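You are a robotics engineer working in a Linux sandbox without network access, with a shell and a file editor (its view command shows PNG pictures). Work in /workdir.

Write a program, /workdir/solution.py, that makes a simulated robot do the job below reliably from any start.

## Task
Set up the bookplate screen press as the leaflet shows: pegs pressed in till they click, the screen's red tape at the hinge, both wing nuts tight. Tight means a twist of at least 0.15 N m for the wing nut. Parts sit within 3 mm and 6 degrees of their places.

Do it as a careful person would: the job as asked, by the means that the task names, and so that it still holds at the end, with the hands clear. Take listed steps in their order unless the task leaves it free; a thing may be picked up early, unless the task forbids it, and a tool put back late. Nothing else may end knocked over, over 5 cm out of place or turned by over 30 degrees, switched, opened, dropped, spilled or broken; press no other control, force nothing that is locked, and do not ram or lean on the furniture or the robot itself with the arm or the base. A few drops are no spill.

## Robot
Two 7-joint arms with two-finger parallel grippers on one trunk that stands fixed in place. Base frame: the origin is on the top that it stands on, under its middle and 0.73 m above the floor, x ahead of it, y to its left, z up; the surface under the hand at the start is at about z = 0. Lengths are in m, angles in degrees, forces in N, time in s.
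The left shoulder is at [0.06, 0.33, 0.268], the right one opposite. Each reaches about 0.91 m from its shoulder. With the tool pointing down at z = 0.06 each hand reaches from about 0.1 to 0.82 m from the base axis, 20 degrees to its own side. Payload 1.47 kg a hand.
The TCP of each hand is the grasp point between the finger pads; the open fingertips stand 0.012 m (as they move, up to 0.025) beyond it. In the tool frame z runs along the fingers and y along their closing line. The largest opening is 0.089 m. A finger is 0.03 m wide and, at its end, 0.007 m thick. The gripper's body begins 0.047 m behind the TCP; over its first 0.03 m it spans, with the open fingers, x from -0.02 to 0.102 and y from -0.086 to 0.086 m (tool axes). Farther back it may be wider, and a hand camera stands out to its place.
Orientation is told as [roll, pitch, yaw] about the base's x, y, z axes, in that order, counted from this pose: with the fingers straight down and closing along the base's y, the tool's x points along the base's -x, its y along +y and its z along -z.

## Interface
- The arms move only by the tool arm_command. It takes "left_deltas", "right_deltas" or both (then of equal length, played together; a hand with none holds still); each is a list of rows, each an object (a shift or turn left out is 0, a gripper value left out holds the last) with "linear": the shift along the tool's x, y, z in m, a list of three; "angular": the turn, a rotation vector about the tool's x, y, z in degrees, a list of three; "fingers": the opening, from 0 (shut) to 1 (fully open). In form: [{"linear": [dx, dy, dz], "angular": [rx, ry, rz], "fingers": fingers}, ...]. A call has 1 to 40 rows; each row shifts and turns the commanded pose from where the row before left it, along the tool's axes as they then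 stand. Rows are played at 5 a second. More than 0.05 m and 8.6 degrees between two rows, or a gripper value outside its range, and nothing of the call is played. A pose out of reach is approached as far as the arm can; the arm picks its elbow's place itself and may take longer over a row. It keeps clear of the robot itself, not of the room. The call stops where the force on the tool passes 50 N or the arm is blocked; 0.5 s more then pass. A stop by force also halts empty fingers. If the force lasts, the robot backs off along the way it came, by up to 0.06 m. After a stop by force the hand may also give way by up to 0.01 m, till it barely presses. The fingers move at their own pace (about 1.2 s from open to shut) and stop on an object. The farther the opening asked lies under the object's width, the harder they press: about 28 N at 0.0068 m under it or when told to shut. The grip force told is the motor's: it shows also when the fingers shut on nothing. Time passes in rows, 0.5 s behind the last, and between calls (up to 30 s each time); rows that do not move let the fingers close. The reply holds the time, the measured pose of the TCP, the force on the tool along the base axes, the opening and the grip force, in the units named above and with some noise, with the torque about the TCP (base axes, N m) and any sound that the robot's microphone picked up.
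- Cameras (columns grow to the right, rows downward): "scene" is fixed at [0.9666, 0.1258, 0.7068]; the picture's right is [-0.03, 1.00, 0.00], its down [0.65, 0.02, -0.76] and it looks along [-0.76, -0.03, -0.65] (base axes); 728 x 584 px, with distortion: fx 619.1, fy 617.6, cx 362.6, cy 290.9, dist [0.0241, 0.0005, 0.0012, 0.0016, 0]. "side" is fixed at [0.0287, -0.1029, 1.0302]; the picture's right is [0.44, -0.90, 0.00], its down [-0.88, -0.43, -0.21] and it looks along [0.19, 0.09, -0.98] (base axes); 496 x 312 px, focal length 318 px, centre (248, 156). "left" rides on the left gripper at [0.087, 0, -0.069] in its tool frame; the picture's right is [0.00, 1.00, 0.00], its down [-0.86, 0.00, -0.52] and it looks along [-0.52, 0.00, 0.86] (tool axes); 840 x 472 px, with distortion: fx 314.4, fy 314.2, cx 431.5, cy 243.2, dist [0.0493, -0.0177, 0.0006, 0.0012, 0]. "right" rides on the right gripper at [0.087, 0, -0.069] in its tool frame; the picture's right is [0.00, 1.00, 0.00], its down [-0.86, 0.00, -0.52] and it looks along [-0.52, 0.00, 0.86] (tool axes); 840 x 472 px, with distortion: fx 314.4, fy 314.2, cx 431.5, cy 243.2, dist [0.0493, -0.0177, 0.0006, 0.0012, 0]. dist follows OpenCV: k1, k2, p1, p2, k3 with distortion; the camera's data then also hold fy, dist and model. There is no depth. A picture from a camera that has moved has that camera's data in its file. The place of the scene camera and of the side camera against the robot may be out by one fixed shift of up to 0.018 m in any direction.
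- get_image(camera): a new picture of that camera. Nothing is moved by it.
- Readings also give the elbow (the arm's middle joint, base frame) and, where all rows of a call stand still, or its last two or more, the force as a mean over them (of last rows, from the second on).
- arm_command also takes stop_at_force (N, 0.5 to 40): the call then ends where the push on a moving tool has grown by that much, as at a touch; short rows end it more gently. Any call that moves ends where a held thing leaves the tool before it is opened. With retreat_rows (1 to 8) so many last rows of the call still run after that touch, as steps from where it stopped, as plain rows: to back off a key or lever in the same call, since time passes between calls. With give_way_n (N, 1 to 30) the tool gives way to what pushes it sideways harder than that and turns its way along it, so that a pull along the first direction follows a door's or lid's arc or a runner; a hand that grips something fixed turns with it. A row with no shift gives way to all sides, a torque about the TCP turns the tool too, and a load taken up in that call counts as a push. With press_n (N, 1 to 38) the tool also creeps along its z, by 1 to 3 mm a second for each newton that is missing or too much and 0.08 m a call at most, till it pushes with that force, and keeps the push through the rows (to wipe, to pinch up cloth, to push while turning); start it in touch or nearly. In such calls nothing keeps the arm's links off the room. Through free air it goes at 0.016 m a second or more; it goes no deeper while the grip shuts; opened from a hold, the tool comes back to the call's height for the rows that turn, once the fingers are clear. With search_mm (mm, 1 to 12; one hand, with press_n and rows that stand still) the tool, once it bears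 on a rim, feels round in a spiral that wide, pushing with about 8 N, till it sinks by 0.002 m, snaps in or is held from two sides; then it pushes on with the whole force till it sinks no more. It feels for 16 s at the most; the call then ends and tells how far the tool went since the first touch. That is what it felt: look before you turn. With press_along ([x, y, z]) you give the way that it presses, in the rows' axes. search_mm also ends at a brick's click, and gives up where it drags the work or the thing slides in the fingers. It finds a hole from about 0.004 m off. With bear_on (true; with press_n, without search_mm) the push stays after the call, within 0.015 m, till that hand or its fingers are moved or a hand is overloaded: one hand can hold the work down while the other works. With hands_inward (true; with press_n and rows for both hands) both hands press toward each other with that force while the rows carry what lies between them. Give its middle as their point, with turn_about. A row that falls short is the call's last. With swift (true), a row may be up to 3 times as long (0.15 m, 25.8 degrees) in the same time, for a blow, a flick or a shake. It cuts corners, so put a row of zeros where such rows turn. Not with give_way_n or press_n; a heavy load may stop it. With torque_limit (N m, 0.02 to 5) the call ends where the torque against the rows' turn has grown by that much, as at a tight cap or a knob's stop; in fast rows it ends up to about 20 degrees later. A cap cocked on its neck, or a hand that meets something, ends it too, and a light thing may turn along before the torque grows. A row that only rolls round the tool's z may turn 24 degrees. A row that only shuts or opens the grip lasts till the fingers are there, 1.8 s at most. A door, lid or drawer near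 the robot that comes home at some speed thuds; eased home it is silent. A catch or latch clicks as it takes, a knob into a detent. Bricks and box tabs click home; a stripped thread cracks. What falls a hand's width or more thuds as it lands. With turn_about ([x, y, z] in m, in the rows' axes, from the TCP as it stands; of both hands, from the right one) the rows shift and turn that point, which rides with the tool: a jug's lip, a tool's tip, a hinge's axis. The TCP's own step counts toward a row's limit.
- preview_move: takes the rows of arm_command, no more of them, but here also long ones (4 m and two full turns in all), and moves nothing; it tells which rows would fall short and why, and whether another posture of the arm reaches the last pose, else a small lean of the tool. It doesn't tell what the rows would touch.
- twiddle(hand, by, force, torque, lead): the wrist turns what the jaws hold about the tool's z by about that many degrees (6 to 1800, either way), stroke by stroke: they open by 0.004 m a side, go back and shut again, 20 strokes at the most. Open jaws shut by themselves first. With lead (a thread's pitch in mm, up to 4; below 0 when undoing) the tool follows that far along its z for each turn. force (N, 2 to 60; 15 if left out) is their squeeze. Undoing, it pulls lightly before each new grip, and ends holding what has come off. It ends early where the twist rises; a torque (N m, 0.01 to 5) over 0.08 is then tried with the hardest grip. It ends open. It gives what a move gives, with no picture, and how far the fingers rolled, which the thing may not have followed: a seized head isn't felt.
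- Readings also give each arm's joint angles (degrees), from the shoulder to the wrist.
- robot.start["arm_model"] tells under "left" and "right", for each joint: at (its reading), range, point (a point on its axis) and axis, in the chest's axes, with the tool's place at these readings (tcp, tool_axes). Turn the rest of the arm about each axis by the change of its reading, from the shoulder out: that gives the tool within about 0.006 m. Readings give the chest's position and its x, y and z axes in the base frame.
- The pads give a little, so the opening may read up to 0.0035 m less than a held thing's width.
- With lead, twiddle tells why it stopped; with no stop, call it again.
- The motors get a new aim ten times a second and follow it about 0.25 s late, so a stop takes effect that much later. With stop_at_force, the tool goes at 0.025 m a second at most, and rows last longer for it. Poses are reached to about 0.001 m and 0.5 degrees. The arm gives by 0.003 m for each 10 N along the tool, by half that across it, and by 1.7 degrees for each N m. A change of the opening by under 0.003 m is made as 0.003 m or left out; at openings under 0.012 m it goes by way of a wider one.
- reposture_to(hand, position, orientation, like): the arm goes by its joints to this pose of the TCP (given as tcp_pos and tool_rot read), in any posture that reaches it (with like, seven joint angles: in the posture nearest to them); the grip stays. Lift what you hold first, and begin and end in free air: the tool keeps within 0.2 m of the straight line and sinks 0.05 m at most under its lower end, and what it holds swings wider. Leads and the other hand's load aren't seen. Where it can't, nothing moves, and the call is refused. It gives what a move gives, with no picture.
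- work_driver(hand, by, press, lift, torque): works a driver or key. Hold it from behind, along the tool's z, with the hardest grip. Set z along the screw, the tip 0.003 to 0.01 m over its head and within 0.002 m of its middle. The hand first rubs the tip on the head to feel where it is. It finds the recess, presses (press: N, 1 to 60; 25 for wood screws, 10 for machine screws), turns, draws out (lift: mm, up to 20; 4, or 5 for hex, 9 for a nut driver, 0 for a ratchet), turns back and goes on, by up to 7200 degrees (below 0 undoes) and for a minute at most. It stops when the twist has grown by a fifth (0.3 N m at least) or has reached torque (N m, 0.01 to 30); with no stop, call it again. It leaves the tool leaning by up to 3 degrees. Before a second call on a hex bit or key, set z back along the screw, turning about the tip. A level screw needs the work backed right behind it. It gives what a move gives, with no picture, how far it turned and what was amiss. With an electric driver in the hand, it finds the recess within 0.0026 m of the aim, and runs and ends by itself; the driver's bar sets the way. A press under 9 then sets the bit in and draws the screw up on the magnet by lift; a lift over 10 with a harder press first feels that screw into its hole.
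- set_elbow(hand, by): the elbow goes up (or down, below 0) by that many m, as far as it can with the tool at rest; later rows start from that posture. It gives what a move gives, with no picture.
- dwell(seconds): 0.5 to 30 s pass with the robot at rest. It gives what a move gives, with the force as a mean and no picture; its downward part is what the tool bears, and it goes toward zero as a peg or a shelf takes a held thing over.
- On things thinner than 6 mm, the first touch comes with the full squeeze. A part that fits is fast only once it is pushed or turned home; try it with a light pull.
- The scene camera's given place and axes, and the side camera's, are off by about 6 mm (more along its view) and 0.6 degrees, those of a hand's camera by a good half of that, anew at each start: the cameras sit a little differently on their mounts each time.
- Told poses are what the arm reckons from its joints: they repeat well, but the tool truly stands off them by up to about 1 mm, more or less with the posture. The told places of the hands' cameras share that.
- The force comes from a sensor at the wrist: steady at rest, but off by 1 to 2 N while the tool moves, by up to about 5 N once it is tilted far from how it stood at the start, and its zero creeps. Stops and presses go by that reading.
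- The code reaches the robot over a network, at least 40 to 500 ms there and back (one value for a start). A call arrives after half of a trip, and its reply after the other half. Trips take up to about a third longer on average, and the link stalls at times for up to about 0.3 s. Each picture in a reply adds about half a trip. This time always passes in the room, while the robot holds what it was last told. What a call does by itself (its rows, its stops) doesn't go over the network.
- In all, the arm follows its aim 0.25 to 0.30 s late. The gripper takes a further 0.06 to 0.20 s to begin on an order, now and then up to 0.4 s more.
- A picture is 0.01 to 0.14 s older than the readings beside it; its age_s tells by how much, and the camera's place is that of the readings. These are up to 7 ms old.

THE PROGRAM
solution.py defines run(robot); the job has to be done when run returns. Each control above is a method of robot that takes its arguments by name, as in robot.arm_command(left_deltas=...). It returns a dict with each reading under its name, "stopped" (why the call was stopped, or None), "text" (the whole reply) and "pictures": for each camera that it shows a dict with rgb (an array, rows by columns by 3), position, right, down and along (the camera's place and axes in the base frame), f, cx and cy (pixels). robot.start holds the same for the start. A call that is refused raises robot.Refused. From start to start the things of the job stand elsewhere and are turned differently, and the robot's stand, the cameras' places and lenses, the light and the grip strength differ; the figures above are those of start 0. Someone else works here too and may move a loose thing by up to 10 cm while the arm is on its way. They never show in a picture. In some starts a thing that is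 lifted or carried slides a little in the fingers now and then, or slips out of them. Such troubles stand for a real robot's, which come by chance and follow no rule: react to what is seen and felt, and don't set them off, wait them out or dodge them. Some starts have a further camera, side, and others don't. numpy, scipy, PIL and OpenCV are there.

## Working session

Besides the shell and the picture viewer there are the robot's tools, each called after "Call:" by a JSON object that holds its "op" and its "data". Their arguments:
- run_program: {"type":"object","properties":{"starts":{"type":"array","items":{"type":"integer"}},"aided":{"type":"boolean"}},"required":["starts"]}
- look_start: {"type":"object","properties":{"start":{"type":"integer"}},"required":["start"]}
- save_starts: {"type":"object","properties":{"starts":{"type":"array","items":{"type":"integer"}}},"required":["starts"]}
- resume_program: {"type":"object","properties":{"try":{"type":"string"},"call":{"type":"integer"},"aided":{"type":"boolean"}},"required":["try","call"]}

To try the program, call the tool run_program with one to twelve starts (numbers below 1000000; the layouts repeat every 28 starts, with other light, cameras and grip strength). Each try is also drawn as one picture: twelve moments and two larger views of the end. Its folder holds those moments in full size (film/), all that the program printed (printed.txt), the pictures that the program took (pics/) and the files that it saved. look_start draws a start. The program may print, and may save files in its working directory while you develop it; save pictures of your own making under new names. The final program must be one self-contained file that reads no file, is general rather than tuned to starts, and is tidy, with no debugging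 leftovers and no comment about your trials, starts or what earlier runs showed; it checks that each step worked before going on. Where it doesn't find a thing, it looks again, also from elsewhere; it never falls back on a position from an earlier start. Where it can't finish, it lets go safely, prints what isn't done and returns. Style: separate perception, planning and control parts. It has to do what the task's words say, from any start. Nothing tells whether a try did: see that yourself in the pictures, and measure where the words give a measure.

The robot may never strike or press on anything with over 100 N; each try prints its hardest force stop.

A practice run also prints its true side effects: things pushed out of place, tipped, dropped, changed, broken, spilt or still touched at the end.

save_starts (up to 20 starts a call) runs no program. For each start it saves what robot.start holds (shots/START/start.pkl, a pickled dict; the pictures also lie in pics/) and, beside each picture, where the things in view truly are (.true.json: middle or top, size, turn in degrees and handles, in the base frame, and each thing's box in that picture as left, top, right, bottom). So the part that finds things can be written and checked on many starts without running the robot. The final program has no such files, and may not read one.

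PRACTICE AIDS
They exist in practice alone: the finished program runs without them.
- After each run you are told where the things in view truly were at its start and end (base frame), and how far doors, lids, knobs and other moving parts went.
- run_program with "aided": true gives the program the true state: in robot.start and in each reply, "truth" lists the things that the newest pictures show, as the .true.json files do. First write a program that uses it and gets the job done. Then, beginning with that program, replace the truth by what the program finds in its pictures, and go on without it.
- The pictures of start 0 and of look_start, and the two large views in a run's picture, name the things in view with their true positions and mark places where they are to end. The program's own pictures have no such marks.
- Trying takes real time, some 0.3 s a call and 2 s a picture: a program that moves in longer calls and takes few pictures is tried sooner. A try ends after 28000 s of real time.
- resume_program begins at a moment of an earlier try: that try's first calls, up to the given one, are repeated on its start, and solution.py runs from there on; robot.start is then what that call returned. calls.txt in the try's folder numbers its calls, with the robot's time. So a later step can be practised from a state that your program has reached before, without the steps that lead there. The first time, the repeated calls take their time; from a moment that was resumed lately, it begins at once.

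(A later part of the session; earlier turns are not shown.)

Call:
{"op": "run_program", "data": {"starts": [2003,2006,2009,2012,2015,2019,2022,2025], "aided": true}}

```text
start 2003: the program ran to its end; ended at 710 s after 471 calls; force stops 0; side effects: none; picture: runs/055_start2003/film.png
truly, at the start (base frame, m): teal platen middle [0.131, 0.221, 0.006], turned -6.0 degrees; bookplate screen middle [0.434, 0.25, 0.01], turned -10.0 degrees; red clamp jaw middle [0.227, 0.344, 0.005], turned 172.0 degrees; white spacer middle [0.408, -0.264, 0.005], turned -19.0 degrees; red clamp jaw middle [0.155, -0.065, 0.005], turned 163.0 degrees; white spacer middle [0.518, -0.321, 0.005], turned -52.0 degrees; small squeegee middle [0.488, -0.43, 0.026], turned -101.0 degrees; yellow register peg middle [0.314, -0.249, 0.016], turned -84.0 degrees; yellow register peg middle [0.319, -0.293, 0.016], turned -84.0 degrees; yellow register peg middle [0.324, -0.337, 0.016], turned -84.0 degrees; black rest peg middle [0.133, -0.14, 0.008], turned 100.0 degrees; black rest peg middle [0.177, -0.198, 0.008], turned -64.0 degrees; wing nut middle [0.483, -0.268, 0.007], turned -19.0 degrees; wing nut middle [0.48, -0.371, 0.007], turned 54.0 degrees; leaflet middle [0.629, -0.07, 0.133], turned -90.0 degrees; hinge bar middle [0.427, -0.07, 0.034], turned to -0.0 degrees (shut 0.0, open 70.0)
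truly, at the end (base frame, m): teal platen middle [0.335, -0.07, 0.026], turned -90.0 degrees; bookplate screen middle [0.336, -0.07, 0.045], turned -90.0 degrees; red clamp jaw middle [0.227, 0.344, 0.005], turned 172.0 degrees; white spacer middle [0.408, -0.264, 0.005], turned -19.0 degrees; red clamp jaw middle [0.155, -0.065, 0.005], turned 163.0 degrees; white spacer middle [0.518, -0.321, 0.005], turned -52.0 degrees; small squeegee middle [0.488, -0.43, 0.026], turned -101.0 degrees; yellow register peg middle [0.372, -0.045, 0.022], turned 97.0 degrees; yellow register peg middle [0.319, -0.293, 0.016], turned -84.0 degrees; yellow register peg middle [0.324, -0.337, 0.016], turned -84.0 degrees; black rest peg middle [0.27, -0.002, 0.022], turned -132.0 degrees; black rest peg middle [0.27, -0.138, 0.023], turned 178.0 degrees; wing nut middle [0.483, -0.268, 0.007], turned -19.0 degrees; wing nut middle [0.48, -0.371, 0.007], turned 54.0 degrees; peg rack middle [0.314, -0.318, 0.011], turned -84.0 degrees; jaw rest middle [0.257, 0.15, 0.013], turned -90.0 degrees
truly, parts that move: hinge bar turns from 0 (shut) to 70 (open) degrees: -0 at the start, -0 to -0 on the way, -0 at the end
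The platen slipped out of the fingers over its place.
platen: the platen is not in its place
screen: the screen is not in its place
real 821s cpu 66s

start 2006: the program ran to its end; ended at 638 s after 479 calls; force stops 0; side effects: none; picture: runs/055_start2006/film.png
truly, at the start (base frame, m): teal platen middle [0.324, 0.461, 0.006], turned -10.0 degrees; bookplate screen middle [0.407, 0.264, 0.01], turned -87.0 degrees; red clamp jaw middle [0.193, 0.108, 0.005], turned 130.0 degrees; white spacer middle [0.495, -0.247, 0.005], turned -53.0 degrees; red clamp jaw middle [0.234, 0.377, 0.005], turned 138.0 degrees; small squeegee middle [0.279, -0.38, 0.026], turned -140.0 degrees; yellow register peg middle [0.323, -0.144, 0.016], turned -91.0 degrees; yellow register peg middle [0.322, -0.188, 0.016], turned -91.0 degrees; yellow register peg middle [0.321, -0.232, 0.016], turned -91.0 degrees; black rest peg middle [0.178, -0.183, 0.008], turned 128.0 degrees; black rest peg middle [0.07, -0.159, 0.008], turned 44.0 degrees; wing nut middle [0.473, -0.141, 0.007], turned -158.0 degrees; wing nut middle [0.43, -0.216, 0.007], turned -67.0 degrees; hinge bar middle [0.427, 0.03, 0.034], turned to -0.0 degrees (shut 0.0, open 70.0); screen press board middle [0.356, 0.02, 0.02], turned -90.0 degrees; leaflet middle [0.626, 0.027, 0.133], turned -88.0 degrees
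truly, at the end (base frame, m): teal platen middle [0.335, 0.03, 0.026], turned -90.0 degrees; bookplate screen middle [0.336, 0.029, 0.045], turned -90.0 degrees; red clamp jaw middle [0.193, 0.108, 0.005], turned 130.0 degrees; white spacer middle [0.495, -0.247, 0.005], turned -53.0 degrees; red clamp jaw middle [0.234, 0.377, 0.005], turned 138.0 degrees; white spacer middle [0.19, -0.007, 0.005], turned -32.0 degrees; small squeegee middle [0.279, -0.38, 0.026], turned -140.0 degrees; yellow register peg middle [0.322, -0.144, 0.016], turned -91.0 degrees; yellow register peg middle [0.321, -0.232, 0.016], turned -91.0 degrees; black rest peg middle [0.27, 0.098, 0.023], turned 110.0 degrees; black rest peg middle [0.27, -0.038, 0.022], turned 170.0 degrees; wing nut middle [0.473, -0.141, 0.007], turned -158.0 degrees; wing nut middle [0.43, -0.216, 0.007], turned -67.0 degrees; jaw rest middle [0.257, 0.25, 0.013], turned -90.0 degrees; peg rack middle [0.313, -0.212, 0.011], turned -91.0 degrees
truly, parts that move: hinge bar turns from 0 (shut) to 70 (open) degrees: -0 at the start, -0 to -0 on the way, -0 at the end
The platen slipped out of the fingers over its place.
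platen: the platen is not in its place
screen: the screen is not in its place
real 772s cpu 77s

start 2009: the program ran to its end; ended at 554 s after 395 calls; force stops 0; side effects: none; picture: runs/055_start2009/film.png
truly, at the start (base frame, m): teal platen middle [0.325, 0.263, 0.006], turned -165.0 degrees; bookplate screen middle [0.404, 0.064, 0.01], turned 95.0 degrees; red clamp jaw middle [0.102, -0.064, 0.005], turned 10.0 degrees; white spacer middle [0.193, -0.305, 0.005], turned 14.0 degrees; red clamp jaw middle [0.188, -0.064, 0.005], turned -97.0 degrees; white spacer middle [0.431, -0.605, 0.005], turned 75.0 degrees; small squeegee middle [0.369, -0.427, 0.026], turned 174.0 degrees; yellow register peg middle [0.44, -0.329, 0.007], turned -64.0 degrees; yellow register peg middle [0.296, -0.417, 0.016], turned -90.0 degrees; yellow register peg middle [0.296, -0.461, 0.016], turned -90.0 degrees; black rest peg middle [0.25, -0.395, 0.016], turned -90.0 degrees; black rest peg middle [0.25, -0.439, 0.016], turned -90.0 degrees; wing nut middle [0.453, -0.379, 0.007], turned -45.0 degrees; wing nut middle [0.551, -0.406, 0.007], turned -41.0 degrees; leaflet middle [0.612, -0.141, 0.133], turned -89.0 degrees; hinge bar middle [0.427, -0.17, 0.034], turned to -0.0 degrees (shut 0.0, open 70.0)
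truly, at the end (base frame, m): teal platen middle [0.335, -0.17, 0.026], turned 90.0 degrees; bookplate screen middle [0.336, -0.17, 0.045], turned -90.0 degrees; red clamp jaw middle [0.102, -0.064, 0.005], turned 10.0 degrees; white spacer middle [0.193, -0.305, 0.005], turned 14.0 degrees; red clamp jaw middle [0.188, -0.064, 0.005], turned -97.0 degrees; white spacer middle [0.431, -0.605, 0.005], turned 75.0 degrees; small squeegee middle [0.369, -0.427, 0.026], turned 174.0 degrees; yellow register peg middle [0.44, -0.329, 0.007], turned -64.0 degrees; yellow register peg middle [0.296, -0.417, 0.016], turned -90.0 degrees; yellow register peg middle [0.372, -0.145, 0.022], turned -61.0 degrees; black rest peg middle [0.27, -0.238, 0.023], turned 31.0 degrees; black rest peg middle [0.27, -0.102, 0.022], turned -92.0 degrees; wing nut middle [0.453, -0.379, 0.007], turned -45.0 degrees; wing nut middle [0.551, -0.406, 0.007], turned -41.0 degrees; peg rack middle [0.288, -0.441, 0.011], turned -90.0 degrees; screen press board middle [0.356, -0.18, 0.02], turned -90.0 degrees
truly, parts that move: hinge bar turns from 0 (shut) to 70 (open) degrees: -0 at the start, -0 to -0 on the way, -0 at the end
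The platen slipped out of the fingers over its place.
platen: the platen is not in its place
screen: the screen is not in its place
real 638s cpu 80s

start 2012: the program ran to its end; ended at 655 s after 474 calls; force stops 0; side effects: none; picture: runs/055_start2012/film.png
truly, at the start (base frame, m): teal platen middle [0.177, 0.251, 0.006], turned -80.0 degrees; bookplate screen middle [0.493, 0.139, 0.01], turned 70.0 degrees; red clamp jaw middle [0.164, 0.027, 0.005], turned 41.0 degrees; white spacer middle [0.172, -0.145, 0.005], turned 33.0 degrees; red clamp jaw middle [0.167, 0.143, 0.005], turned -178.0 degrees; white spacer middle [0.173, -0.265, 0.005], turned 97.0 degrees; small squeegee middle [0.4, -0.411, 0.026], turned -177.0 degrees; yellow register peg middle [0.322, -0.346, 0.016], turned -91.0 degrees; yellow register peg middle [0.321, -0.39, 0.016], turned -91.0 degrees; yellow register peg middle [0.32, -0.434, 0.016], turned -91.0 degrees; black rest peg middle [0.215, -0.371, 0.008], turned -94.0 degrees; black rest peg middle [0.275, -0.411, 0.016], turned -91.0 degrees; wing nut middle [0.485, -0.334, 0.007], turned -16.0 degrees; wing nut middle [0.476, -0.459, 0.01], turned -67.0 degrees; hinge bar middle [0.427, -0.17, 0.034], turned to -0.0 degrees (shut 0.0, open 70.0); peg rack middle [0.313, -0.414, 0.011], turned -91.0 degrees
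truly, at the end (base frame, m): teal platen middle [0.335, -0.17, 0.026], turned -90.0 degrees; bookplate screen middle [0.335, -0.17, 0.045], turned -90.0 degrees; red clamp jaw middle [0.164, 0.027, 0.005], turned 41.0 degrees; white spacer middle [0.172, -0.145, 0.005], turned 33.0 degrees; red clamp jaw middle [0.167, 0.143, 0.005], turned -178.0 degrees; white spacer middle [0.173, -0.265, 0.005], turned 97.0 degrees; small squeegee middle [0.4, -0.411, 0.026], turned -177.0 degrees; yellow register peg middle [0.322, -0.346, 0.016], turned -91.0 degrees; yellow register peg middle [0.321, -0.39, 0.016], turned -91.0 degrees; black rest peg middle [0.27, -0.102, 0.023], turned -92.0 degrees; wing nut middle [0.485, -0.334, 0.007], turned -16.0 degrees; wing nut middle [0.476, -0.459, 0.01], turned -67.0 degrees; peg rack middle [0.312, -0.414, 0.011], turned -91.0 degrees; screen press board middle [0.356, -0.18, 0.02], turned -90.0 degrees
truly, parts that move: hinge bar turns from 0 (shut) to 70 (open) degrees: -0 at the start, -0 to 0.3 on the way, -0 at the end
The platen slipped out of the fingers over its place.
platen: the platen is not in its place
platen: the right hand was stopped in row 1 (right hand): the held thing left the tool; the commanded pose is now the measured one
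The screen slipped out of the fingers over its place.
screen: the screen is not in its place
real 777s cpu 80s

start 2015: the program ran to its end; ended at 786 s after 523 calls; force stops 0; side effects: none; picture: runs/055_start2015/film.png
truly, at the start (base frame, m): teal platen middle [0.363, 0.572, 0.006], turned 148.0 degrees; bookplate screen middle [0.338, 0.39, 0.01], turned -89.0 degrees; red clamp jaw middle [-0.002, 0.418, 0.005], turned -82.0 degrees; white spacer middle [0.146, 0.113, 0.005], turned -79.0 degrees; red clamp jaw middle [0.123, 0.23, 0.005], turned -39.0 degrees; white spacer middle [0.478, -0.133, 0.005], turned 107.0 degrees; small squeegee middle [0.48, -0.226, 0.026], turned -88.0 degrees; yellow register peg middle [0.302, -0.003, 0.016], turned -97.0 degrees; yellow register peg middle [0.297, -0.047, 0.016], turned -97.0 degrees; yellow register peg middle [0.292, -0.091, 0.016], turned -97.0 degrees; black rest peg middle [0.058, 0.083, 0.008], turned 118.0 degrees; black rest peg middle [0.081, -0.041, 0.008], turned -56.0 degrees; wing nut middle [0.406, 0.02, 0.01], turned -108.0 degrees; wing nut middle [0.396, -0.079, 0.007], turned -24.0 degrees; hinge bar middle [0.377, 0.18, 0.034], turned to -0.0 degrees (shut 0.0, open 70.0); leaflet middle [0.564, 0.109, 0.133], turned -88.0 degrees
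truly, at the end (base frame, m): teal platen middle [0.285, 0.18, 0.026], turned 90.0 degrees; bookplate screen middle [0.286, 0.18, 0.044], turned -90.0 degrees; red clamp jaw middle [-0.002, 0.418, 0.005], turned -82.0 degrees; white spacer middle [0.146, 0.113, 0.005], turned -79.0 degrees; red clamp jaw middle [0.123, 0.23, 0.005], turned -39.0 degrees; white spacer middle [0.478, -0.133, 0.005], turned 107.0 degrees; small squeegee middle [0.48, -0.226, 0.026], turned -88.0 degrees; yellow register peg middle [0.297, -0.047, 0.016], turned -97.0 degrees; yellow register peg middle [0.292, -0.091, 0.016], turned -97.0 degrees; black rest peg middle [0.22, 0.248, 0.022], turned 76.0 degrees; black rest peg middle [0.22, 0.112, 0.022], turned 146.0 degrees; wing nut middle [0.406, 0.02, 0.01], turned -108.0 degrees; wing nut middle [0.396, -0.079, 0.007], turned -24.0 degrees; jaw rest middle [0.205, 0.4, 0.013], turned -90.0 degrees; screen press board middle [0.306, 0.17, 0.02], turned -90.0 degrees; hinge bar middle [0.377, 0.18, 0.034], turned to -0.0 degrees (shut 0.0, open 70.0)
truly, parts that move: hinge bar turns from 0 (shut) to 70 (open) degrees: -0 at the start, -0 to -0 on the way, -0 at the end
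The platen slipped out of the fingers over its place.
platen: the platen is not in its place
screen: the screen slipped out of the fingers
real 905s cpu 94s

start 2019: the program ran to its end; ended at 817 s after 575 calls; force stops 0; side effects: none; picture: runs/055_start2019/film.png
truly, at the start (base frame, m): teal platen middle [0.223, 0.561, 0.006], turned -179.0 degrees; bookplate screen middle [0.376, 0.47, 0.01], turned -81.0 degrees; red clamp jaw middle [0.1, 0.154, 0.005], turned 88.0 degrees; white spacer middle [0.429, -0.045, 0.005], turned -2.0 degrees; red clamp jaw middle [0.202, 0.34, 0.02], turned 67.0 degrees; white spacer middle [0.336, -0.186, 0.005], turned -144.0 degrees; small squeegee middle [0.165, -0.145, 0.026], turned -16.0 degrees; yellow register peg middle [0.279, 0.0, 0.016], turned -93.0 degrees; yellow register peg middle [0.277, -0.044, 0.016], turned -93.0 degrees; yellow register peg middle [0.274, -0.087, 0.016], turned -93.0 degrees; black rest peg middle [0.06, 0.068, 0.008], turned 33.0 degrees; black rest peg middle [0.177, -0.037, 0.008], turned -75.0 degrees; wing nut middle [0.385, 0.008, 0.007], turned -13.0 degrees; wing nut middle [0.417, -0.116, 0.007], turned 112.0 degrees; leaflet middle [0.571, 0.143, 0.133], turned -91.0 degrees; hinge bar middle [0.377, 0.18, 0.034], turned to -0.0 degrees (shut 0.0, open 70.0)
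truly, at the end (base frame, m): teal platen middle [0.285, 0.18, 0.026], turned -90.0 degrees; bookplate screen middle [0.286, 0.181, 0.045], turned -90.0 degrees; red clamp jaw middle [0.1, 0.154, 0.005], turned 88.0 degrees; white spacer middle [0.429, -0.045, 0.005], turned -2.0 degrees; red clamp jaw middle [0.202, 0.34, 0.02], turned 67.0 degrees; white spacer middle [0.336, -0.186, 0.005], turned -144.0 degrees; small squeegee middle [0.165, -0.145, 0.026], turned -16.0 degrees; yellow register peg middle [0.277, -0.044, 0.016], turned -93.0 degrees; yellow register peg middle [0.274, -0.087, 0.016], turned -93.0 degrees; black rest peg middle [0.22, 0.248, 0.022], turned 33.0 degrees; wing nut middle [0.385, 0.008, 0.007], turned -13.0 degrees; wing nut middle [0.417, -0.116, 0.007], turned 112.0 degrees; jaw rest middle [0.227, 0.384, 0.013], turned -98.0 degrees; screen press board middle [0.306, 0.17, 0.02], turned -90.0 degrees; hinge bar middle [0.377, 0.18, 0.034], turned to -0.0 degrees (shut 0.0, open 70.0)
truly, parts that move: hinge bar turns from 0 (shut) to 70 (open) degrees: -0 at the start, -0 to -0 on the way, -0 at the end
The platen slipped out of the fingers over its place.
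platen: the platen is not in its place
screen: the screen is not in its place
real 952s cpu 97s

start 2022: the program ran to its end; ended at 706 s after 454 calls; force stops 0; side effects: none; picture: runs/055_start2022/film.png
truly, at the start (base frame, m): teal platen middle [0.088, 0.19, 0.006], turned -83.0 degrees; bookplate screen middle [0.418, 0.102, 0.01], turned -99.0 degrees; red clamp jaw middle [0.161, -0.001, 0.005], turned 147.0 degrees; white spacer middle [0.259, -0.578, 0.005], turned -134.0 degrees; red clamp jaw middle [0.276, 0.119, 0.008], turned -66.0 degrees; white spacer middle [0.15, -0.133, 0.005], turned -167.0 degrees; small squeegee middle [0.422, -0.477, 0.026], turned 141.0 degrees; yellow register peg middle [0.279, -0.338, 0.016], turned -85.0 degrees; yellow register peg middle [0.399, -0.378, 0.007], turned -52.0 degrees; yellow register peg middle [0.287, -0.425, 0.016], turned -85.0 degrees; black rest peg middle [0.235, -0.363, 0.016], turned -85.0 degrees; black rest peg middle [0.239, -0.407, 0.016], turned -85.0 degrees; wing nut middle [0.449, -0.367, 0.007], turned -1.0 degrees; wing nut middle [0.53, -0.432, 0.007], turned -1.0 degrees; hinge bar middle [0.427, -0.17, 0.034], turned to -0.0 degrees (shut 0.0, open 70.0); screen press board middle [0.356, -0.18, 0.02], turned -90.0 degrees
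truly, at the end (base frame, m): teal platen middle [0.335, -0.17, 0.026], turned 90.0 degrees; bookplate screen middle [0.336, -0.171, 0.045], turned -90.0 degrees; red clamp jaw middle [0.161, -0.001, 0.005], turned 147.0 degrees; white spacer middle [0.259, -0.578, 0.005], turned -134.0 degrees; red clamp jaw middle [0.276, 0.119, 0.008], turned -66.0 degrees; white spacer middle [0.15, -0.133, 0.005], turned -167.0 degrees; small squeegee middle [0.422, -0.477, 0.026], turned 141.0 degrees; yellow register peg middle [0.28, -0.338, 0.016], turned -85.0 degrees; yellow register peg middle [0.287, -0.425, 0.016], turned -85.0 degrees; wing nut middle [0.449, -0.367, 0.007], turned -1.0 degrees; wing nut middle [0.53, -0.432, 0.007], turned -1.0 degrees; peg rack middle [0.277, -0.406, 0.011], turned -85.0 degrees; screen press board middle [0.356, -0.18, 0.02], turned -90.0 degrees
truly, parts that move: hinge bar turns from 0 (shut) to 70 (open) degrees: -0 at the start, -0 to -0 on the way, -0 at the end
The platen slipped out of the fingers over its place.
platen: the platen is not in its place
screen: the screen is not in its place
real 803s cpu 77s

start 2025: the program ran to its end; ended at 546 s after 385 calls; force stops 0; side effects: none; picture: runs/055_start2025/film.png
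truly, at the start (base frame, m): teal platen middle [0.209, 0.547, 0.006], turned -170.0 degrees; bookplate screen middle [0.385, 0.385, 0.01], turned -95.0 degrees; red clamp jaw middle [0.09, 0.211, 0.005], turned 35.0 degrees; white spacer middle [0.374, -0.274, 0.005], turned -43.0 degrees; red clamp jaw middle [0.182, 0.116, 0.005], turned -111.0 degrees; white spacer middle [0.545, -0.191, 0.005], turned -61.0 degrees; small squeegee middle [0.176, -0.15, 0.026], turned 0.0 degrees; yellow register peg middle [0.305, -0.059, 0.016], turned -90.0 degrees; yellow register peg middle [0.408, -0.114, 0.007], turned 143.0 degrees; yellow register peg middle [0.466, -0.159, 0.007], turned 4.0 degrees; black rest peg middle [0.259, -0.081, 0.016], turned -90.0 degrees; black rest peg middle [0.259, -0.125, 0.016], turned -90.0 degrees; wing nut middle [0.439, -0.047, 0.007], turned -42.0 degrees; wing nut middle [0.591, -0.106, 0.007], turned -63.0 degrees; hinge bar middle [0.427, 0.13, 0.034], turned to -0.0 degrees (shut 0.0, open 70.0); screen press board middle [0.356, 0.12, 0.02], turned -90.0 degrees
truly, at the end (base frame, m): teal platen middle [0.335, 0.13, 0.026], turned -90.0 degrees; bookplate screen middle [0.336, 0.129, 0.045], turned -90.0 degrees; red clamp jaw middle [0.09, 0.211, 0.005], turned 35.0 degrees; red clamp jaw middle [0.182, 0.116, 0.005], turned -111.0 degrees; white spacer middle [0.545, -0.191, 0.005], turned -61.0 degrees; small squeegee middle [0.176, -0.15, 0.026], turned 0.0 degrees; yellow register peg middle [0.408, -0.114, 0.007], turned 143.0 degrees; yellow register peg middle [0.466, -0.159, 0.007], turned 4.0 degrees; black rest peg middle [0.27, 0.062, 0.023], turned 31.0 degrees; wing nut middle [0.439, -0.047, 0.007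], turned -42.0 degrees; wing nut middle [0.591, -0.106, 0.007], turned -63.0 degrees; jaw rest middle [0.257, 0.35, 0.013], turned -90.0 degrees
truly, parts that move: hinge bar turns from 0 (shut) to 70 (open) degrees: -0 at the start, -0 to -0 on the way, -0 at the end
platen: the fingers did not close on the platen
The platen slipped out of the fingers over its place.
platen: the platen is not in its place
screen: the screen slipped out of the fingers
real 652s cpu 75s
```

```bash
cd /workdir; for d in runs/055_*; do echo "== $d"; awk '/MODE swap/{print} /STEP 6/{p=1} p' $d/trace.txt | grep -E "MODE|INJECT|PRINT|PICK|LAYDOWN|remeasure (screen|platen)|inspect screen|forget|discover .*(screen|platen)\[" | cut -c1-190; done
```

```text
== runs/055_start2003
# MODE swap [True]
# PICK platen [129.8 221.3   6.8] left cost2.6 slant30 open72 w58+0
# remeasure platen True [ 0.  -0.6 -0.3][0.2 0.1 0. ] sc1.38>1.39  TRUE d[-0.6  0.3  0.5] y-6.0 t0 cpu0.4
# INJECT platen [301.  -18.3 121. ]
# PRINT The platen slipped out of the fingers over its place.
# PRINT platen: the platen is not in its place
# discover platen[308. -12.  37.]1.37 missing: cpu1.7
# PICK platen [308.  -12.3  36.9] right cost0.3 slant24 open72 w58+0
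# remeasure platen True [ 1.  -0.4 -0.4][0.1 0.1 0.1] sc1.37>1.39  TRUE d[-0.1  0.5  0.3] y-73.0 t14 cpu0.2
# PICK screen [433.4 250.4  10.2] right cost0.0 slant0 open34 w20+0
# remeasure screen True [-0.3 -1.3 -0.2][   0.1    0.1 -180. ] sc1.23>1.33  TRUE d[ 0.6 -0.1  0. ] y-10.0 t0 cpu0.9
# PICK screen [434.6 249.9  10. ] left cost0.0 slant0 open34 w20+0
# remeasure screen True [ 0.4 -0.8  0.9][ 0.1 -0.1  0.1] sc1.33>1.35  TRUE d[-0.2 -0.3  0.9] y-10.0 t0 cpu1.0
# inspect screen False [0.  0.  0.1][-0.  0.  0.] TRUE d[-1.  -0.1 -0.9] y90.0 t0 cpu0.4
# inspect screen False [0.  0.  0.1][-0.  0.  0.] TRUE d[-1.9  0.1 -0.9] y90.0 t0 cpu0.3
# PRINT screen: the screen is not in its place
# discover screen[335. -70.  46.]1.31 missing: cpu5.1
# PICK screen [334.7 -70.1  45.6] left cost0.0 slant0 open34 w20+0
# remeasure screen True [ 0.1 -0.4  0.3][-0.2 -0.6 -0.1] sc1.31>1.31  TRUE d[-0.3  0.3  0.8] y90.0 t0 cpu11.7
# inspect screen True [1.1 0.2 0. ][-0.2  0.1  0. ] TRUE d[-0.8  0.2 -1. ] y-90.0 t0 cpu0.4
# inspect screen True [1.2 0.2 0. ][-0.3 -0.3 -0.1] TRUE d[-1.5  0.3 -1. ] y-90.0 t0 cpu0.4
== runs/055_start2006
# MODE swap [True]
# PICK platen [323.8 462.2   5.9] left cost0.3 slant15 open72 w58+0
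# remeasure platen True [-0.3 -0.5 -0.4][ 0.1 -0.  -0.2] sc1.42>1.43  TRUE d[ 0.3  0.8 -0.6] y-10.0 t0 cpu0.3
# INJECT platen [341.7  93.7 119.6]
# PRINT The platen slipped out of the fingers over its place.
# PRINT platen: the platen is not in its place
# discover platen[343.  95.  31.]1.36 missing: cpu1.5
# PICK platen [342.8  94.5  30.8] right cost0.5 slant23 open72 w58+0
# remeasure platen True [-0.9 -0.6  1.9][-1.   0.1  0. ] sc1.36>1.44  TRUE d[-0.   0.  -0.2] y-73.0 t9 cpu0.3
# PICK screen [406.8 263.9   9.7] right cost0.0 slant0 open34 w20+0
# remeasure screen True [-0.1 -0.1  0.1][ -0.4   0.1 179.8] sc1.25>1.34  TRUE d[-0.4 -0.2 -0.1] y-87.0 t0 cpu1.2
# PICK screen [406.6 263.8   9.9] left cost0.0 slant0 open34 w20+0
# remeasure screen True [-1.  -0.2 -0.7][0.  0.2 0.1] sc1.34>1.34  TRUE d[ 0.6  0.  -0.9] y-87.0 t0 cpu1.2
# inspect screen False [-0.  -0.  -0.4][ 0.1 -0.   0. ] TRUE d[-1.3  0.2 -1.4] y90.0 t0 cpu0.3
# inspect screen False [-0.  -0.  -0.4][ 0.1 -0.   0. ] TRUE d[-0.7  0.6 -1.4] y90.0 t0 cpu0.4
# PRINT screen: the screen is not in its place
# discover screen[336.  29.  44.]1.25 missing: cpu5.7
# PICK screen [336.2  28.8  43.9] right cost0.0 slant0 open34 w20+0
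# remeasure screen True [ 0.4 -1.1  0.7][-0.4 -0.5 -0.3] sc1.25>1.25  TRUE d[-0.1  0.8 -0.4] y90.0 t0 cpu13.0
# inspect screen True [ 1.1 -0.4  0. ][ 0. -0.  0.] TRUE d[-1.   0.7 -1. ] y-90.0 t0 cpu0.4
# inspect screen True [ 1.2 -0.1  0. ][ 0.2 -0.4 -0.2] TRUE d[-0.9  0.9 -1. ] y-90.0 t0 cpu0.4
== runs/055_start2009
# MODE swap [True]
# PICK platen [325.6 263.9   6.1] right cost0.3 slant15 open72 w58+0
# remeasure platen True [ 0.8  0.2 -0.8][-0.3 -0.   0. ] sc1.43>1.44  TRUE d[ 0.2  1.5 -0.8] y-165.0 t0 cpu0.3
# INJECT platen [ 338.3 -106.2  119.8]
# PRINT The platen slipped out of the fingers over its place.
# PRINT platen: the platen is not in its place
# discover platen[ 338. -104.   28.]1.36 missing: cpu1.3
# PICK platen [ 338.  -104.2   27.9] right cost1.0 slant20 open72 w58+0
# remeasure platen True [0.1 1.7 1.4][1.3 0.1 0.4] sc1.36>1.43  TRUE d[ 0.5  0.4 -1.5] y76.0 t7 cpu0.2
# PICK screen [405.1  64.5  10. ] left cost0.1 slant0 open34 w20+0
# remeasure screen True [0.5 0.2 0.1][ -0.1   0.2 179.9] sc1.32>1.32  TRUE d[0.6 0.3 0.1] y95.0 t0 cpu1.3
# PICK screen [404.6  64.3  10.1] right cost0.0 slant0 open34 w20+0
# remeasure screen True [-0.   1.3 -0.7][ 0.1 -0.2  0. ] sc1.32>1.32  TRUE d[ 0.4  1.5 -0.6] y95.0 t0 cpu1.3
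# inspect screen False [-0.   0.  -0.3][-0. -0. -0.] TRUE d[-1.1  0.5 -1.3] y90.0 t0 cpu0.4
# inspect screen False [-0.   0.  -0.3][-0. -0. -0.] TRUE d[-0.5  0.8 -1.3] y90.0 t0 cpu0.4
# PRINT screen: the screen is not in its place
# discover screen[ 337. -169.   43.]1.33 missing: cpu6.2
# PICK screen [ 336.7 -169.1   43.5] left cost0.0 slant0 open34 w20+0
# remeasure screen True [0.9 0.6 1.2][-0.5 -0.7 -0.2] sc1.33>1.33  TRUE d[-0.   0.2 -0.3] y90.0 t0 cpu15.0
# inspect screen True [1.  0.1 0. ][-0.1 -0.  -0.1] TRUE d[-0.3 -0.  -1. ] y-90.0 t0 cpu0.4
# inspect screen True [1. 0. 0.][-0.1 -0.3 -0.1] TRUE d[ 0.1  0.2 -1. ] y-90.0 t0 cpu0.4
== runs/055_start2012
# MODE swap [False]
# PICK platen [176.8 250.7   6.3] left cost2.4 slant30 open72 w58+0
# remeasure platen True [0.2 0.5 0.6][-0.2 -0.2 -0. ] sc1.40>1.46  TRUE d[-0.1  0.2  0.9] y-80.0 t0 cpu0.3
# LAYDOWN
# remeasure platen True [-0.2  0.4 -0.5][-0.   0.  -0.1] sc0.00>1.46  TRUE d[ 0.4 -0.1  0.4] y69.0 t0 cpu0.1
# PICK platen [325.4 228.9   6.4] right cost0.3 slant15 open72 w58+0
# remeasure platen True [-0.1  0.2 -0.2][0.5 0.1 0.1] sc1.46>1.46  TRUE d[ 0.5 -0.3  0.2] y69.0 t0 cpu0.3
# INJECT platen [325.4 -43.4 108.5]
# PRINT The platen slipped out of the fingers over its place.
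# PRINT platen: the platen is not in its place
# discover platen[321. -30.  15.]1.36 missing: cpu0.8
# PICK platen [320.7 -30.2  15.1] right cost0.3 slant29 open72 w58+0
# remeasure platen True [ 0.4 -1.7  2.3][-0.5  0.2  0.1] sc1.36>1.41  TRUE d[-0.7 -0.3 -0.2] y96.0 t14 cpu4.3
# PRINT platen: the right hand was stopped in row 1 (right hand): the held thing left the tool; the commanded pose is now the measured one
# discover platen[323. -22.  17.]1.45 missing: cpu1.4
# PICK platen [322.9 -21.9  16.7] right cost0.4 slant3 open72 w58+0
# remeasure platen True [ 0.1  0.  -0.7][-1.2 -0.1  0.1] sc1.45>1.45  TRUE d[ 0.  -0.9  0.1] y91.0 t13 cpu3.7
# PICK screen [493.6 139.2  10. ] right cost0.0 slant0 open34 w20+0
# remeasure screen True [ 1.   0.5 -0.2][0.1 0.1 0.2] sc1.31>1.31  TRUE d[-0.6  0.1 -0.2] y70.0 t0 cpu1.0
# INJECT screen [365.2 -47.9 127.3]
# PRINT The screen slipped out of the fingers over its place.
# inspect screen False [0. 0. 0.][0. 0. 0.] TRUE d[-21.1   9.2  24. ] y-90.0 t0 cpu0.4
# inspect screen False [0. 0. 0.][0. 0. 0.] TRUE d[-21.6   9.6  24. ] y-90.0 t0 cpu0.4
# PRINT screen: the screen is not in its place
# discover screen[ 348. -103.   54.]1.12 missing: cpu3.8
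# PICK screen [ 348.4 -103.5   53.6] left cost0.0 slant18 open34 w20+0
# remeasure screen True [0.4 0.8 0.7][ 0.1 -0.3 -0.2] sc1.12>1.20  TRUE d[-0.4  0.4  0.3] y-94.0 t18 cpu1.0
# inspect screen True [0.8 0.6 0. ][0.1 0.3 0.1] TRUE d[ 0.3  0.7 -1. ] y-90.0 t0 cpu0.3
# inspect screen True [1.  0.3 0. ][-0.  -0.3  0. ] TRUE d[ 0.2  0.2 -1. ] y-90.0 t0 cpu0.4
== runs/055_start2015
# MODE swap [False]
# PICK platen [363.6 572.1   5.7] left cost0.6 slant30 open72 w58+0
# remeasure platen True [-0.3  0.8 -0.3][ 0.2 -0.1 -0.1] sc1.39>1.39  TRUE d[-0.2  0.3 -0.5] y148.0 t0 cpu0.3
# INJECT platen [282.2 241.4 119. ]
# PRINT The platen slipped out of the fingers over its place.
# PRINT platen: the platen is not in its place
# discover platen[280. 244.  30.]1.35 missing: cpu1.3
# PICK platen [280.  243.5  29.6] right cost0.4 slant6 open72 w58+0
# remeasure platen True [-0.4  0.4  1.1][0.9 0.1 0.2] sc1.35>1.41  TRUE d[-0.6  0.2 -0.3] y78.0 t7 cpu2.6
# PICK screen [338.7 389.5   9.7] left cost0.3 slant15 open34 w20+0
# remeasure screen True [ 0.3  0.1 -0.1][-0.2  0.2  0.1] sc1.30>1.30  TRUE d[ 1.1 -0.3 -0.3] y-89.0 t0 cpu1.2
# INJECT screen [303.4 358.1 126.2]
# PRINT screen: the screen slipped out of the fingers
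# discover screen[286. 311.  38.]1.35 missing: cpu4.0
# PICK screen [286.3 310.9  37.5] right cost0.3 slant11 open34 w20+0
# remeasure screen True [-0.9  0.2  0. ][-0.   0.4 -0.2] sc1.35>1.35  TRUE d[-0.4  0.4 -0.6] y-117.0 t14 cpu12.4
# inspect screen True [1.  0.3 0. ][ 0.2  0.3 -0. ] TRUE d[-0.9  0.1 -0. ] y-90.0 t0 cpu0.4
# inspect screen True [ 0.9 -0.3  0. ][-0.  -0.5  0.1] TRUE d[-1.  -0.1 -0. ] y-90.0 t0 cpu0.4
== runs/055_start2019
# MODE swap [True]
# PICK platen [222.9 561.9   6.6] left cost0.3 slant15 open72 w58+0
# remeasure platen True [-0.2 -0.5  0.1][ 0.1 -0.  -0.1] sc1.41>1.43  TRUE d[0.5 0.7 0.7] y-179.0 t0 cpu0.3
# INJECT platen [278.8 296.3 109.2]
# PRINT The platen slipped out of the fingers over its place.
# PRINT platen: the platen is not in its place
# discover platen[283. 316.  18.]1.40 missing: cpu1.6
# PICK platen [283.3 315.7  18.3] left cost0.5 slant27 open72 w58+0
# remeasure platen True [-0.4  1.8  0.9][0.7 0.  0.2] sc1.40>1.43  TRUE d[0.7 0.3 0.6] y-122.0 t14 cpu4.5
# PICK screen [376.3 470.3  10.2] left cost0.2 slant0 open34 w20+0
# remeasure screen True [ 0.5 -0.7 -0.1][  -0.    -0.5 -180. ] sc1.25>1.31  TRUE d[ 0.9 -0.2  0.1] y-81.0 t0 cpu1.0
# PICK screen [376.9 469.8  10.1] left cost0.1 slant0 open34 w20+0
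# remeasure screen True [0.  0.2 0.6][ 0.2  0.1 -0. ] sc1.31>1.34  TRUE d[ 0.9 -0.4  0.8] y-81.0 t0 cpu1.0
# inspect screen False [-0.  -0.   0.1][ 0. -0.  0.] TRUE d[-1.1 -0.3 -0.9] y90.0 t0 cpu0.4
# inspect screen False [-0.  -0.   0.1][ 0. -0.  0.] TRUE d[-1.1  0.4 -0.9] y90.0 t0 cpu0.4
# PRINT screen: the screen is not in its place
# discover screen[286. 180.  45.]1.31 missing: cpu4.9
# PICK screen [285.7 180.3  45.4] right cost0.0 slant0 open34 w20+0
# remeasure screen True [-0.2 -0.1  0.5][-0.1  0.5 -0.2] sc1.31>1.31  TRUE d[-0.2  0.4  0.8] y90.0 t0 cpu12.5
# inspect screen True [0.8 0.5 0. ][-0.2  0.4 -0.2] TRUE d[-0.1 -0.9 -1. ] y-90.0 t0 cpu0.3
# inspect screen True [0.9 0.5 0. ][-0.3 -0.2 -0.1] TRUE d[-0.1 -0.4 -1. ] y-90.0 t0 cpu0.4
== runs/055_start2022
# MODE swap [True]
# PICK platen [ 87.6 189.2   5.9] left cost1.8 slant30 open72 w58+0
# remeasure platen True [-0.1  0.8 -0.5][ 0.1  0.1 -0.1] sc1.40>1.40  TRUE d[-0.6 -0.  -0.6] y-83.0 t0 cpu0.4
# INJECT platen [ 307.3 -127.3  113. ]
# PRINT The platen slipped out of the fingers over its place.
# PRINT platen: the platen is not in its place
# discover platen[ 305. -126.   28.]1.35 missing:spacer cpu2.8
# PICK platen [ 305.5 -125.6   28.1] left cost1.4 slant0 open74 w59+1
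# remeasure platen True [-0.7  0.2  1.1][ 0.1 -0.1 -0. ] sc1.35>1.38  TRUE d[-0.   0.2 -0.7] y-94.0 t8 cpu2.3
# LAYDOWN
# remeasure platen True [ 0.2 -0.5 -4.1][-13.4   0.1 179.5] sc0.00>1.43  TRUE d[-0.2 -0.1 -0.9] y-4.0 t0 cpu0.6
# PICK platen [453.8 308.9   5.1] left cost0.3 slant15 open72 w58+0
# remeasure platen True [ 0.2  0.5 -0.4][ 0.1 -0.1 -0. ] sc1.43>1.44  TRUE d[-0.7  0.1 -1.3] y-4.0 t0 cpu1.7
# PICK screen [417.2 102.3   9.3] right cost0.0 slant0 open34 w20+0
# remeasure screen True [ 0.9  0.  -0.4][ -0.6   0.2 179.9] sc1.29>1.32  TRUE d[ 0.   0.3 -1.1] y-99.0 t0 cpu1.2
# PICK screen [418.  102.3   8.9] left cost0.0 slant0 open34 w20+0
# remeasure screen True [ 0.8  0.3 -0.2][-0.1 -0.3  0.1] sc1.32>1.32  TRUE d[-0.7  0.  -1.2] y-99.0 t0 cpu1.2
# inspect screen False [-0.  -0.  -0.1][ 0. -0.  0.] TRUE d[-2.  -0.4 -1.1] y90.0 t0 cpu0.4
# inspect screen False [-0.  -0.  -0.1][ 0. -0.  0.] TRUE d[-2.6 -0.  -1.1] y90.0 t0 cpu0.4
# PRINT screen: the screen is not in its place
# discover screen[ 335. -171.   43.]1.32 missing: cpu5.4
# PICK screen [ 334.8 -170.7   42.9] left cost0.0 slant0 open34 w20+0
# remeasure screen True [ 0.2 -0.6  0.3][-0.4 -0.3 -0.1] sc1.32>1.32  TRUE d[-1.3 -0.2 -1.7] y90.0 t0 cpu12.4
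# inspect screen True [ 1.  -0.3  0. ][-0. -0.  0.] TRUE d[-1.   0.3 -1. ] y-90.0 t0 cpu0.4
# inspect screen True [ 1.  -0.3  0. ][ 0.1 -0.3 -0.1] TRUE d[-1.4  0.8 -1. ] y-90.0 t0 cpu0.4
== runs/055_start2025
# MODE swap [False]
# PICK platen [207.6 546.4   6.8] left cost0.3 slant15 open72 w58+0
# remeasure platen True [ 0.9 -0.3 -0.4][ 0.4  0.1 -0. ] sc1.38>1.42  TRUE d[-1.2  0.3  0.4] y-170.0 t0 cpu0.3
# PRINT platen: the fingers did not close on the platen
# PICK platen [207.8 547.3   6.4] left cost0.6 slant31 open72 w58+0
# forget platen [207.8 547.3   6.4] cpu0.0
# remeasure platen False [0. 0. 0.][0. 0. 0.] sc1.42>1.42  TRUE d[55.8 24.3  0.4] y-178.0 t0 cpu0.3
# discover platen[151. 523.   7.]1.34 missing: cpu0.1
# PICK platen [150.5 522.7   6.6] left cost0.6 slant30 open72 w58+0
# remeasure platen True [ 0.7 -1.1  0.3][-0.1 -0.   0.1] sc1.34>1.40  TRUE d[-0.4  0.4  0.9] y-178.0 t0 cpu0.3
# INJECT platen [299.8 225.  108.5]
# PRINT The platen slipped out of the fingers over its place.
# PRINT platen: the platen is not in its place
# discover platen[295. 238.  25.]1.34 missing: cpu2.3
# PICK platen [294.5 237.7  25. ] right cost0.3 slant10 open72 w58+0
# remeasure platen True [-1.   2.5  0.4][ 0.5  0.2 -0.1] sc1.34>1.44  TRUE d[-0.8 -0.5  0.4] y81.0 t25 cpu3.7
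# PICK screen [384.3 386.   10.3] left cost0.1 slant0 open34 w20+0
# remeasure screen True [ 0.8 -0.5  0.6][-0.3  0.3  0.1] sc1.29>1.32  TRUE d[0.1 0.6 0.8] y-95.0 t0 cpu1.1
# INJECT screen [340.5 271.7 132.9]
# PRINT screen: the screen slipped out of the fingers
# discover screen[325. 227.  46.]1.36 missing: cpu4.4
# PICK screen [325.1 226.8  45.5] right cost0.0 slant15 open34 w20+0
# remeasure screen True [-0.4 -0.1 -0.5][-0.   0.5 -0.4] sc1.36>1.36  TRUE d[-0.2 -0.3  0.1] y-106.0 t15 cpu12.8
# inspect screen True [ 0.9 -0.3  0. ][0.1 0.4 0.1] TRUE d[-0.5  0.1 -1. ] y-90.0 t0 cpu0.4
# inspect screen True [ 1.1 -0.3  0. ][ 0.1 -0.4 -0.1] TRUE d[-1.  0. -1.] y-90.0 t0 cpu0.4
```

```bash
cd /workdir && grep -n -B10 -A14 "did not close on the platen" runs/055_start2025/trace.txt | cut -c1-230; grep -n -B12 -A3 "PRINT platen: the right hand was stopped" runs/055_start2012/trace.txt | cut -c1-230
```

```text
281-210 273.6 arm_c l 1 {} p[218.7 548.5  71.4] r[0.1, -15.2, -169.9] F[0.4, 0.4, 0.3] M[-0.06, 0.05, 0.04]  w71.6/0.1 q[-46 -12  -2 158 -13  48 -28] {}
282-211 274.7 dwell l 0 {} p[218.7 548.5  71.4] r[0.1, -15.2, -169.9] F[0.4, 0.6, 0.3] M[-0.09, 0.04, 0.04]  w71.6/0.0 q[-46 -12  -2 158 -13  48 -28] {}
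283-212 PIC l #26
284-# remeasure platen True [ 0.9 -0.3 -0.4][ 0.4  0.1 -0. ] sc1.38>1.42  TRUE d[-1.2  0.3  0.4] y-170.0 t0 cpu0.3
285-# discover  missing: cpu0.0
286-213 276.1 arm_c l 1 {} p[219.8 549.6  70.7] r[0.3, -15.5, -169.9] F[0.5, 0.6, -0.2] M[-0.09, 0.07, 0.04]  w71.9/0.0 q[-46 -12  -2 157 -13  48 -28] {}
287-214 278.3 arm_c l 8 {'stop_at_force': 8.0} p[209.8 547.6  35.7] r[0.4, -15.6, -169.9] F[0.3, 0.6, 0.2] M[-0.09, 0.04, 0.04]  w71.6/0.1 q[-47  -6  -3 160 -16  40 -26] {}
288-215 279.3 arm_c l 2 {'stop_at_force': 8.0} p[207.7 547.9  27.6] r[0.4, -15.6, -169.9] F[0.6, 0.5, 0.8] M[-0.09, 0.02, 0.04]  w71.9/0.3 q[-47  -4  -3 160 -16  38 -26] {}
289-216 282.7 arm_c l 1 {} p[210.3 550.3  33.7] r[0.2, -15.6, -170.1] F[0.1, 0.0, 1.7] M[-0.08, 0.07, 0.04]  w0.0/19.8 q[-47  -5  -3 159 -16  39 -26] {'stopped': 'e held thing left the tool; the commanded pose is now the measured 
290-217 284.5 arm_c l 1 {} p[210.6 550.4  33.2] r[0.2, -15.6, -170.1] F[0.3, 0.3, 0.0] M[-0.05, 0.04, 0.04]  w71.6/0.0 q[-47  -5  -3 159 -16  39 -26] {}
291:# PRINT platen: the fingers did not close on the platen
292-218 287.0 arm_c l 9 {'stop_at_force': 8.0} p[222.4 552.5  76.1] r[0.2, -15.6, -170.1] F[0.1, 0.1, 0.1] M[-0.04, 0.03, 0.03]  w71.6/0.1 q[-45 -12  -3 156 -13  49 -28] {}
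293-# PICK platen [207.8 547.3   6.4] left cost0.6 slant31 open72 w58+0
294-# route 2 [15. 15.] [-41.   2.   0. 144. -17.  62. -19.] cpu0.0
295-219 288.3 repos l 0 {} p[232.1 552.1  68. ] r[0.3, -30.5, -169.9] F[0.2, 0.5, 0.4] M[-0.05, -0.02, 0.06] like[-41   2   0 144 -17  62 -19] w71.6/0.1 q[-42   2   1 144 -17  62 -19] {}
296-220 289.4 dwell l 0 {} p[232.  552.1  68. ] r[0.3, -30.4, -169.9] F[0.1, 0.6, 0.5] M[-0.07, -0.03, 0.06]  w71.6/0.0 q[-42   2   1 144 -17  62 -19] {}
297-221 PIC l #27
298-# forget platen [207.8 547.3   6.4] cpu0.0
299-# remeasure platen False [0. 0. 0.][0. 0. 0.] sc1.42>1.42  TRUE d[55.8 24.3  0.4] y-178.0 t0 cpu0.3
300-# discover platen[151. 523.   7.]1.34 missing: cpu0.1
301-# PICK platen [150.5 522.7   6.6] left cost0.6 slant30 open72 w58+0
302-# route 3 [15. 15.] [-43. -10.   0. 159. -22.  58. -24.] cpu0.0
303-222 291.8 repos l 0 {} p[174.9 523.6 130.4] r[-0.1, -30.4, -177.6] F[0.0, 0.4, 0.5] M[-0.07, -0.04, 0.05] like[-41 -21   0 155 -19  71 -28] w71.6/0.1 q[-42 -21   1 155 -19  71 -28] {}
304-223 292.8 repos l 0 {} p[175.1 523.6  68. ] r[0.0, -30.5, -177.6] F[0.1, 0.8, 0.4] M[-0.1, -0.02, 0.08] like[-43 -10   0 159 -22  58 -24] w71.6/0.0 q[-42 -10   0 158 -23  58 -24] {}
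305-224 293.9 dwell l 0 {} p[175.2 523.7  68.1] r[-0.1, -30.4, -177.6] F[0.1, 0.7, 0.7] M[-0.08, -0.04, 0.08]  w71.6/0.2 q[-42 -10   0 158 -23  58 -24] {}
449-334 440.4 arm_c r 1 {} p[319.8  -3.9  74.4] r[-1.7, -28.7, -83.4] F[-0.9, -0.3, -0.3] M[0.02, -0.12, 0.09]  w72.1/0.1 q[ 58  21   2 116 -17  68 -27] {}
450-335 441.5 dwell r 0 {} p[319.8  -3.9  74.3] r[-1.7, -28.7, -83.4] F[-0.8, -0.3, -0.3] M[0.04, -0.11, 0.08]  w72.1/0.1 q[ 58  21   2 116 -17  68 -27] {}
451-336 PIC r #39
452-# remeasure platen True [ 0.4 -1.7  2.3][-0.5  0.2  0.1] sc1.36>1.41  TRUE d[-0.7 -0.3 -0.2] y96.0 t14 cpu4.3
453-# discover  missing: cpu0.0
454-337 446.8 arm_c r 1 {} p[320.7  -5.2  75.4] r[-1.8, -29.2, -83.3] F[-0.8, -0.1, -0.3] M[-0.02, -0.11, 0.07]  w72.1/0.2 q[ 58  21   2 116 -18  69 -27] {}
455-338 449.0 arm_c r 7 {'stop_at_force': 8.0} p[321.6 -22.5  45.3] r[-1.8, -29.2, -83.4] F[-0.5, -0.1, 0.0] M[0.02, -0.07, 0.06]  w72.1/0.1 q[ 57  22   1 120 -19  64 -26] {}
456-339 450.3 arm_c r 2 {'stop_at_force': 8.0} p[322.1 -26.   38. ] r[-1.8, -29.2, -83.3] F[-0.7, 0.0, 0.0] M[0.01, -0.1, 0.07]  w72.1/0.0 q[ 56  23   1 120 -19  62 -26] {}
457-340 452.2 arm_c r 1 {} p[321.9 -25.7  38.2] r[-1.9, -29.2, -83.3] F[-0.5, -0.1, 0.3] M[-0.02, -0.04, 0.06]  w58.3/27.6 q[ 56  23   1 120 -19  62 -26] {}
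458-341 453.1 arm_c r 1 {} p[321.6 -25.9  43.2] r[-1.9, -29.2, -83.3] F[-0.8, -0.1, -1.1] M[0.0, -0.1, 0.08]  w58.3/27.6 q[ 56  22   1 120 -19  63 -26] {}
459-342 454.1 arm_c r 2 {} p[321.6 -25.9  54.9] r[-1.8, -29.1, -83.3] F[-0.8, -0.4, -0.2] M[0.03, -0.09, 0.06]  w53.7/1.0 q[ 56  21   2 120 -19  65 -26] {}
460-343 454.6 arm_c r 3 {} p[321.7 -25.8  55.3] r[-1.8, -29.1, -83.3] F[-0.9, -0.5, -0.2] M[0.03, -0.12, 0.08]  w33.2/0.9 q[ 56  21   2 120 -19  65 -26] {'stopped': 'e held thing left the tool; the commanded pose is now the measur
461:# PRINT platen: the right hand was stopped in row 1 (right hand): the held thing left the tool; the commanded pose is now the measured one
462-344 455.8 dwell r 0 {} p[321.8 -25.7  55.3] r[-1.8, -29.1, -83.3] F[-0.7, -0.1, -0.2] M[-0.01, -0.09, 0.07]  w0.0/22.0 q[ 56  21   2 120 -19  65 -26] {}
463-345 458.2 arm_c r 9 {'stop_at_force': 8.0} p[319.9  -3.3  94.7] r[-1.8, -29.1, -83.3] F[-0.7, -0.2, 0.0] M[0.02, -0.1, 0.06]  w0.0/22.7 q[ 57  19   3 115 -17  72 -27] {}
464-# route 2 [15. 15.] [ 46. -12.  -0. 142.   5.  47. -53.] cpu0.0
```

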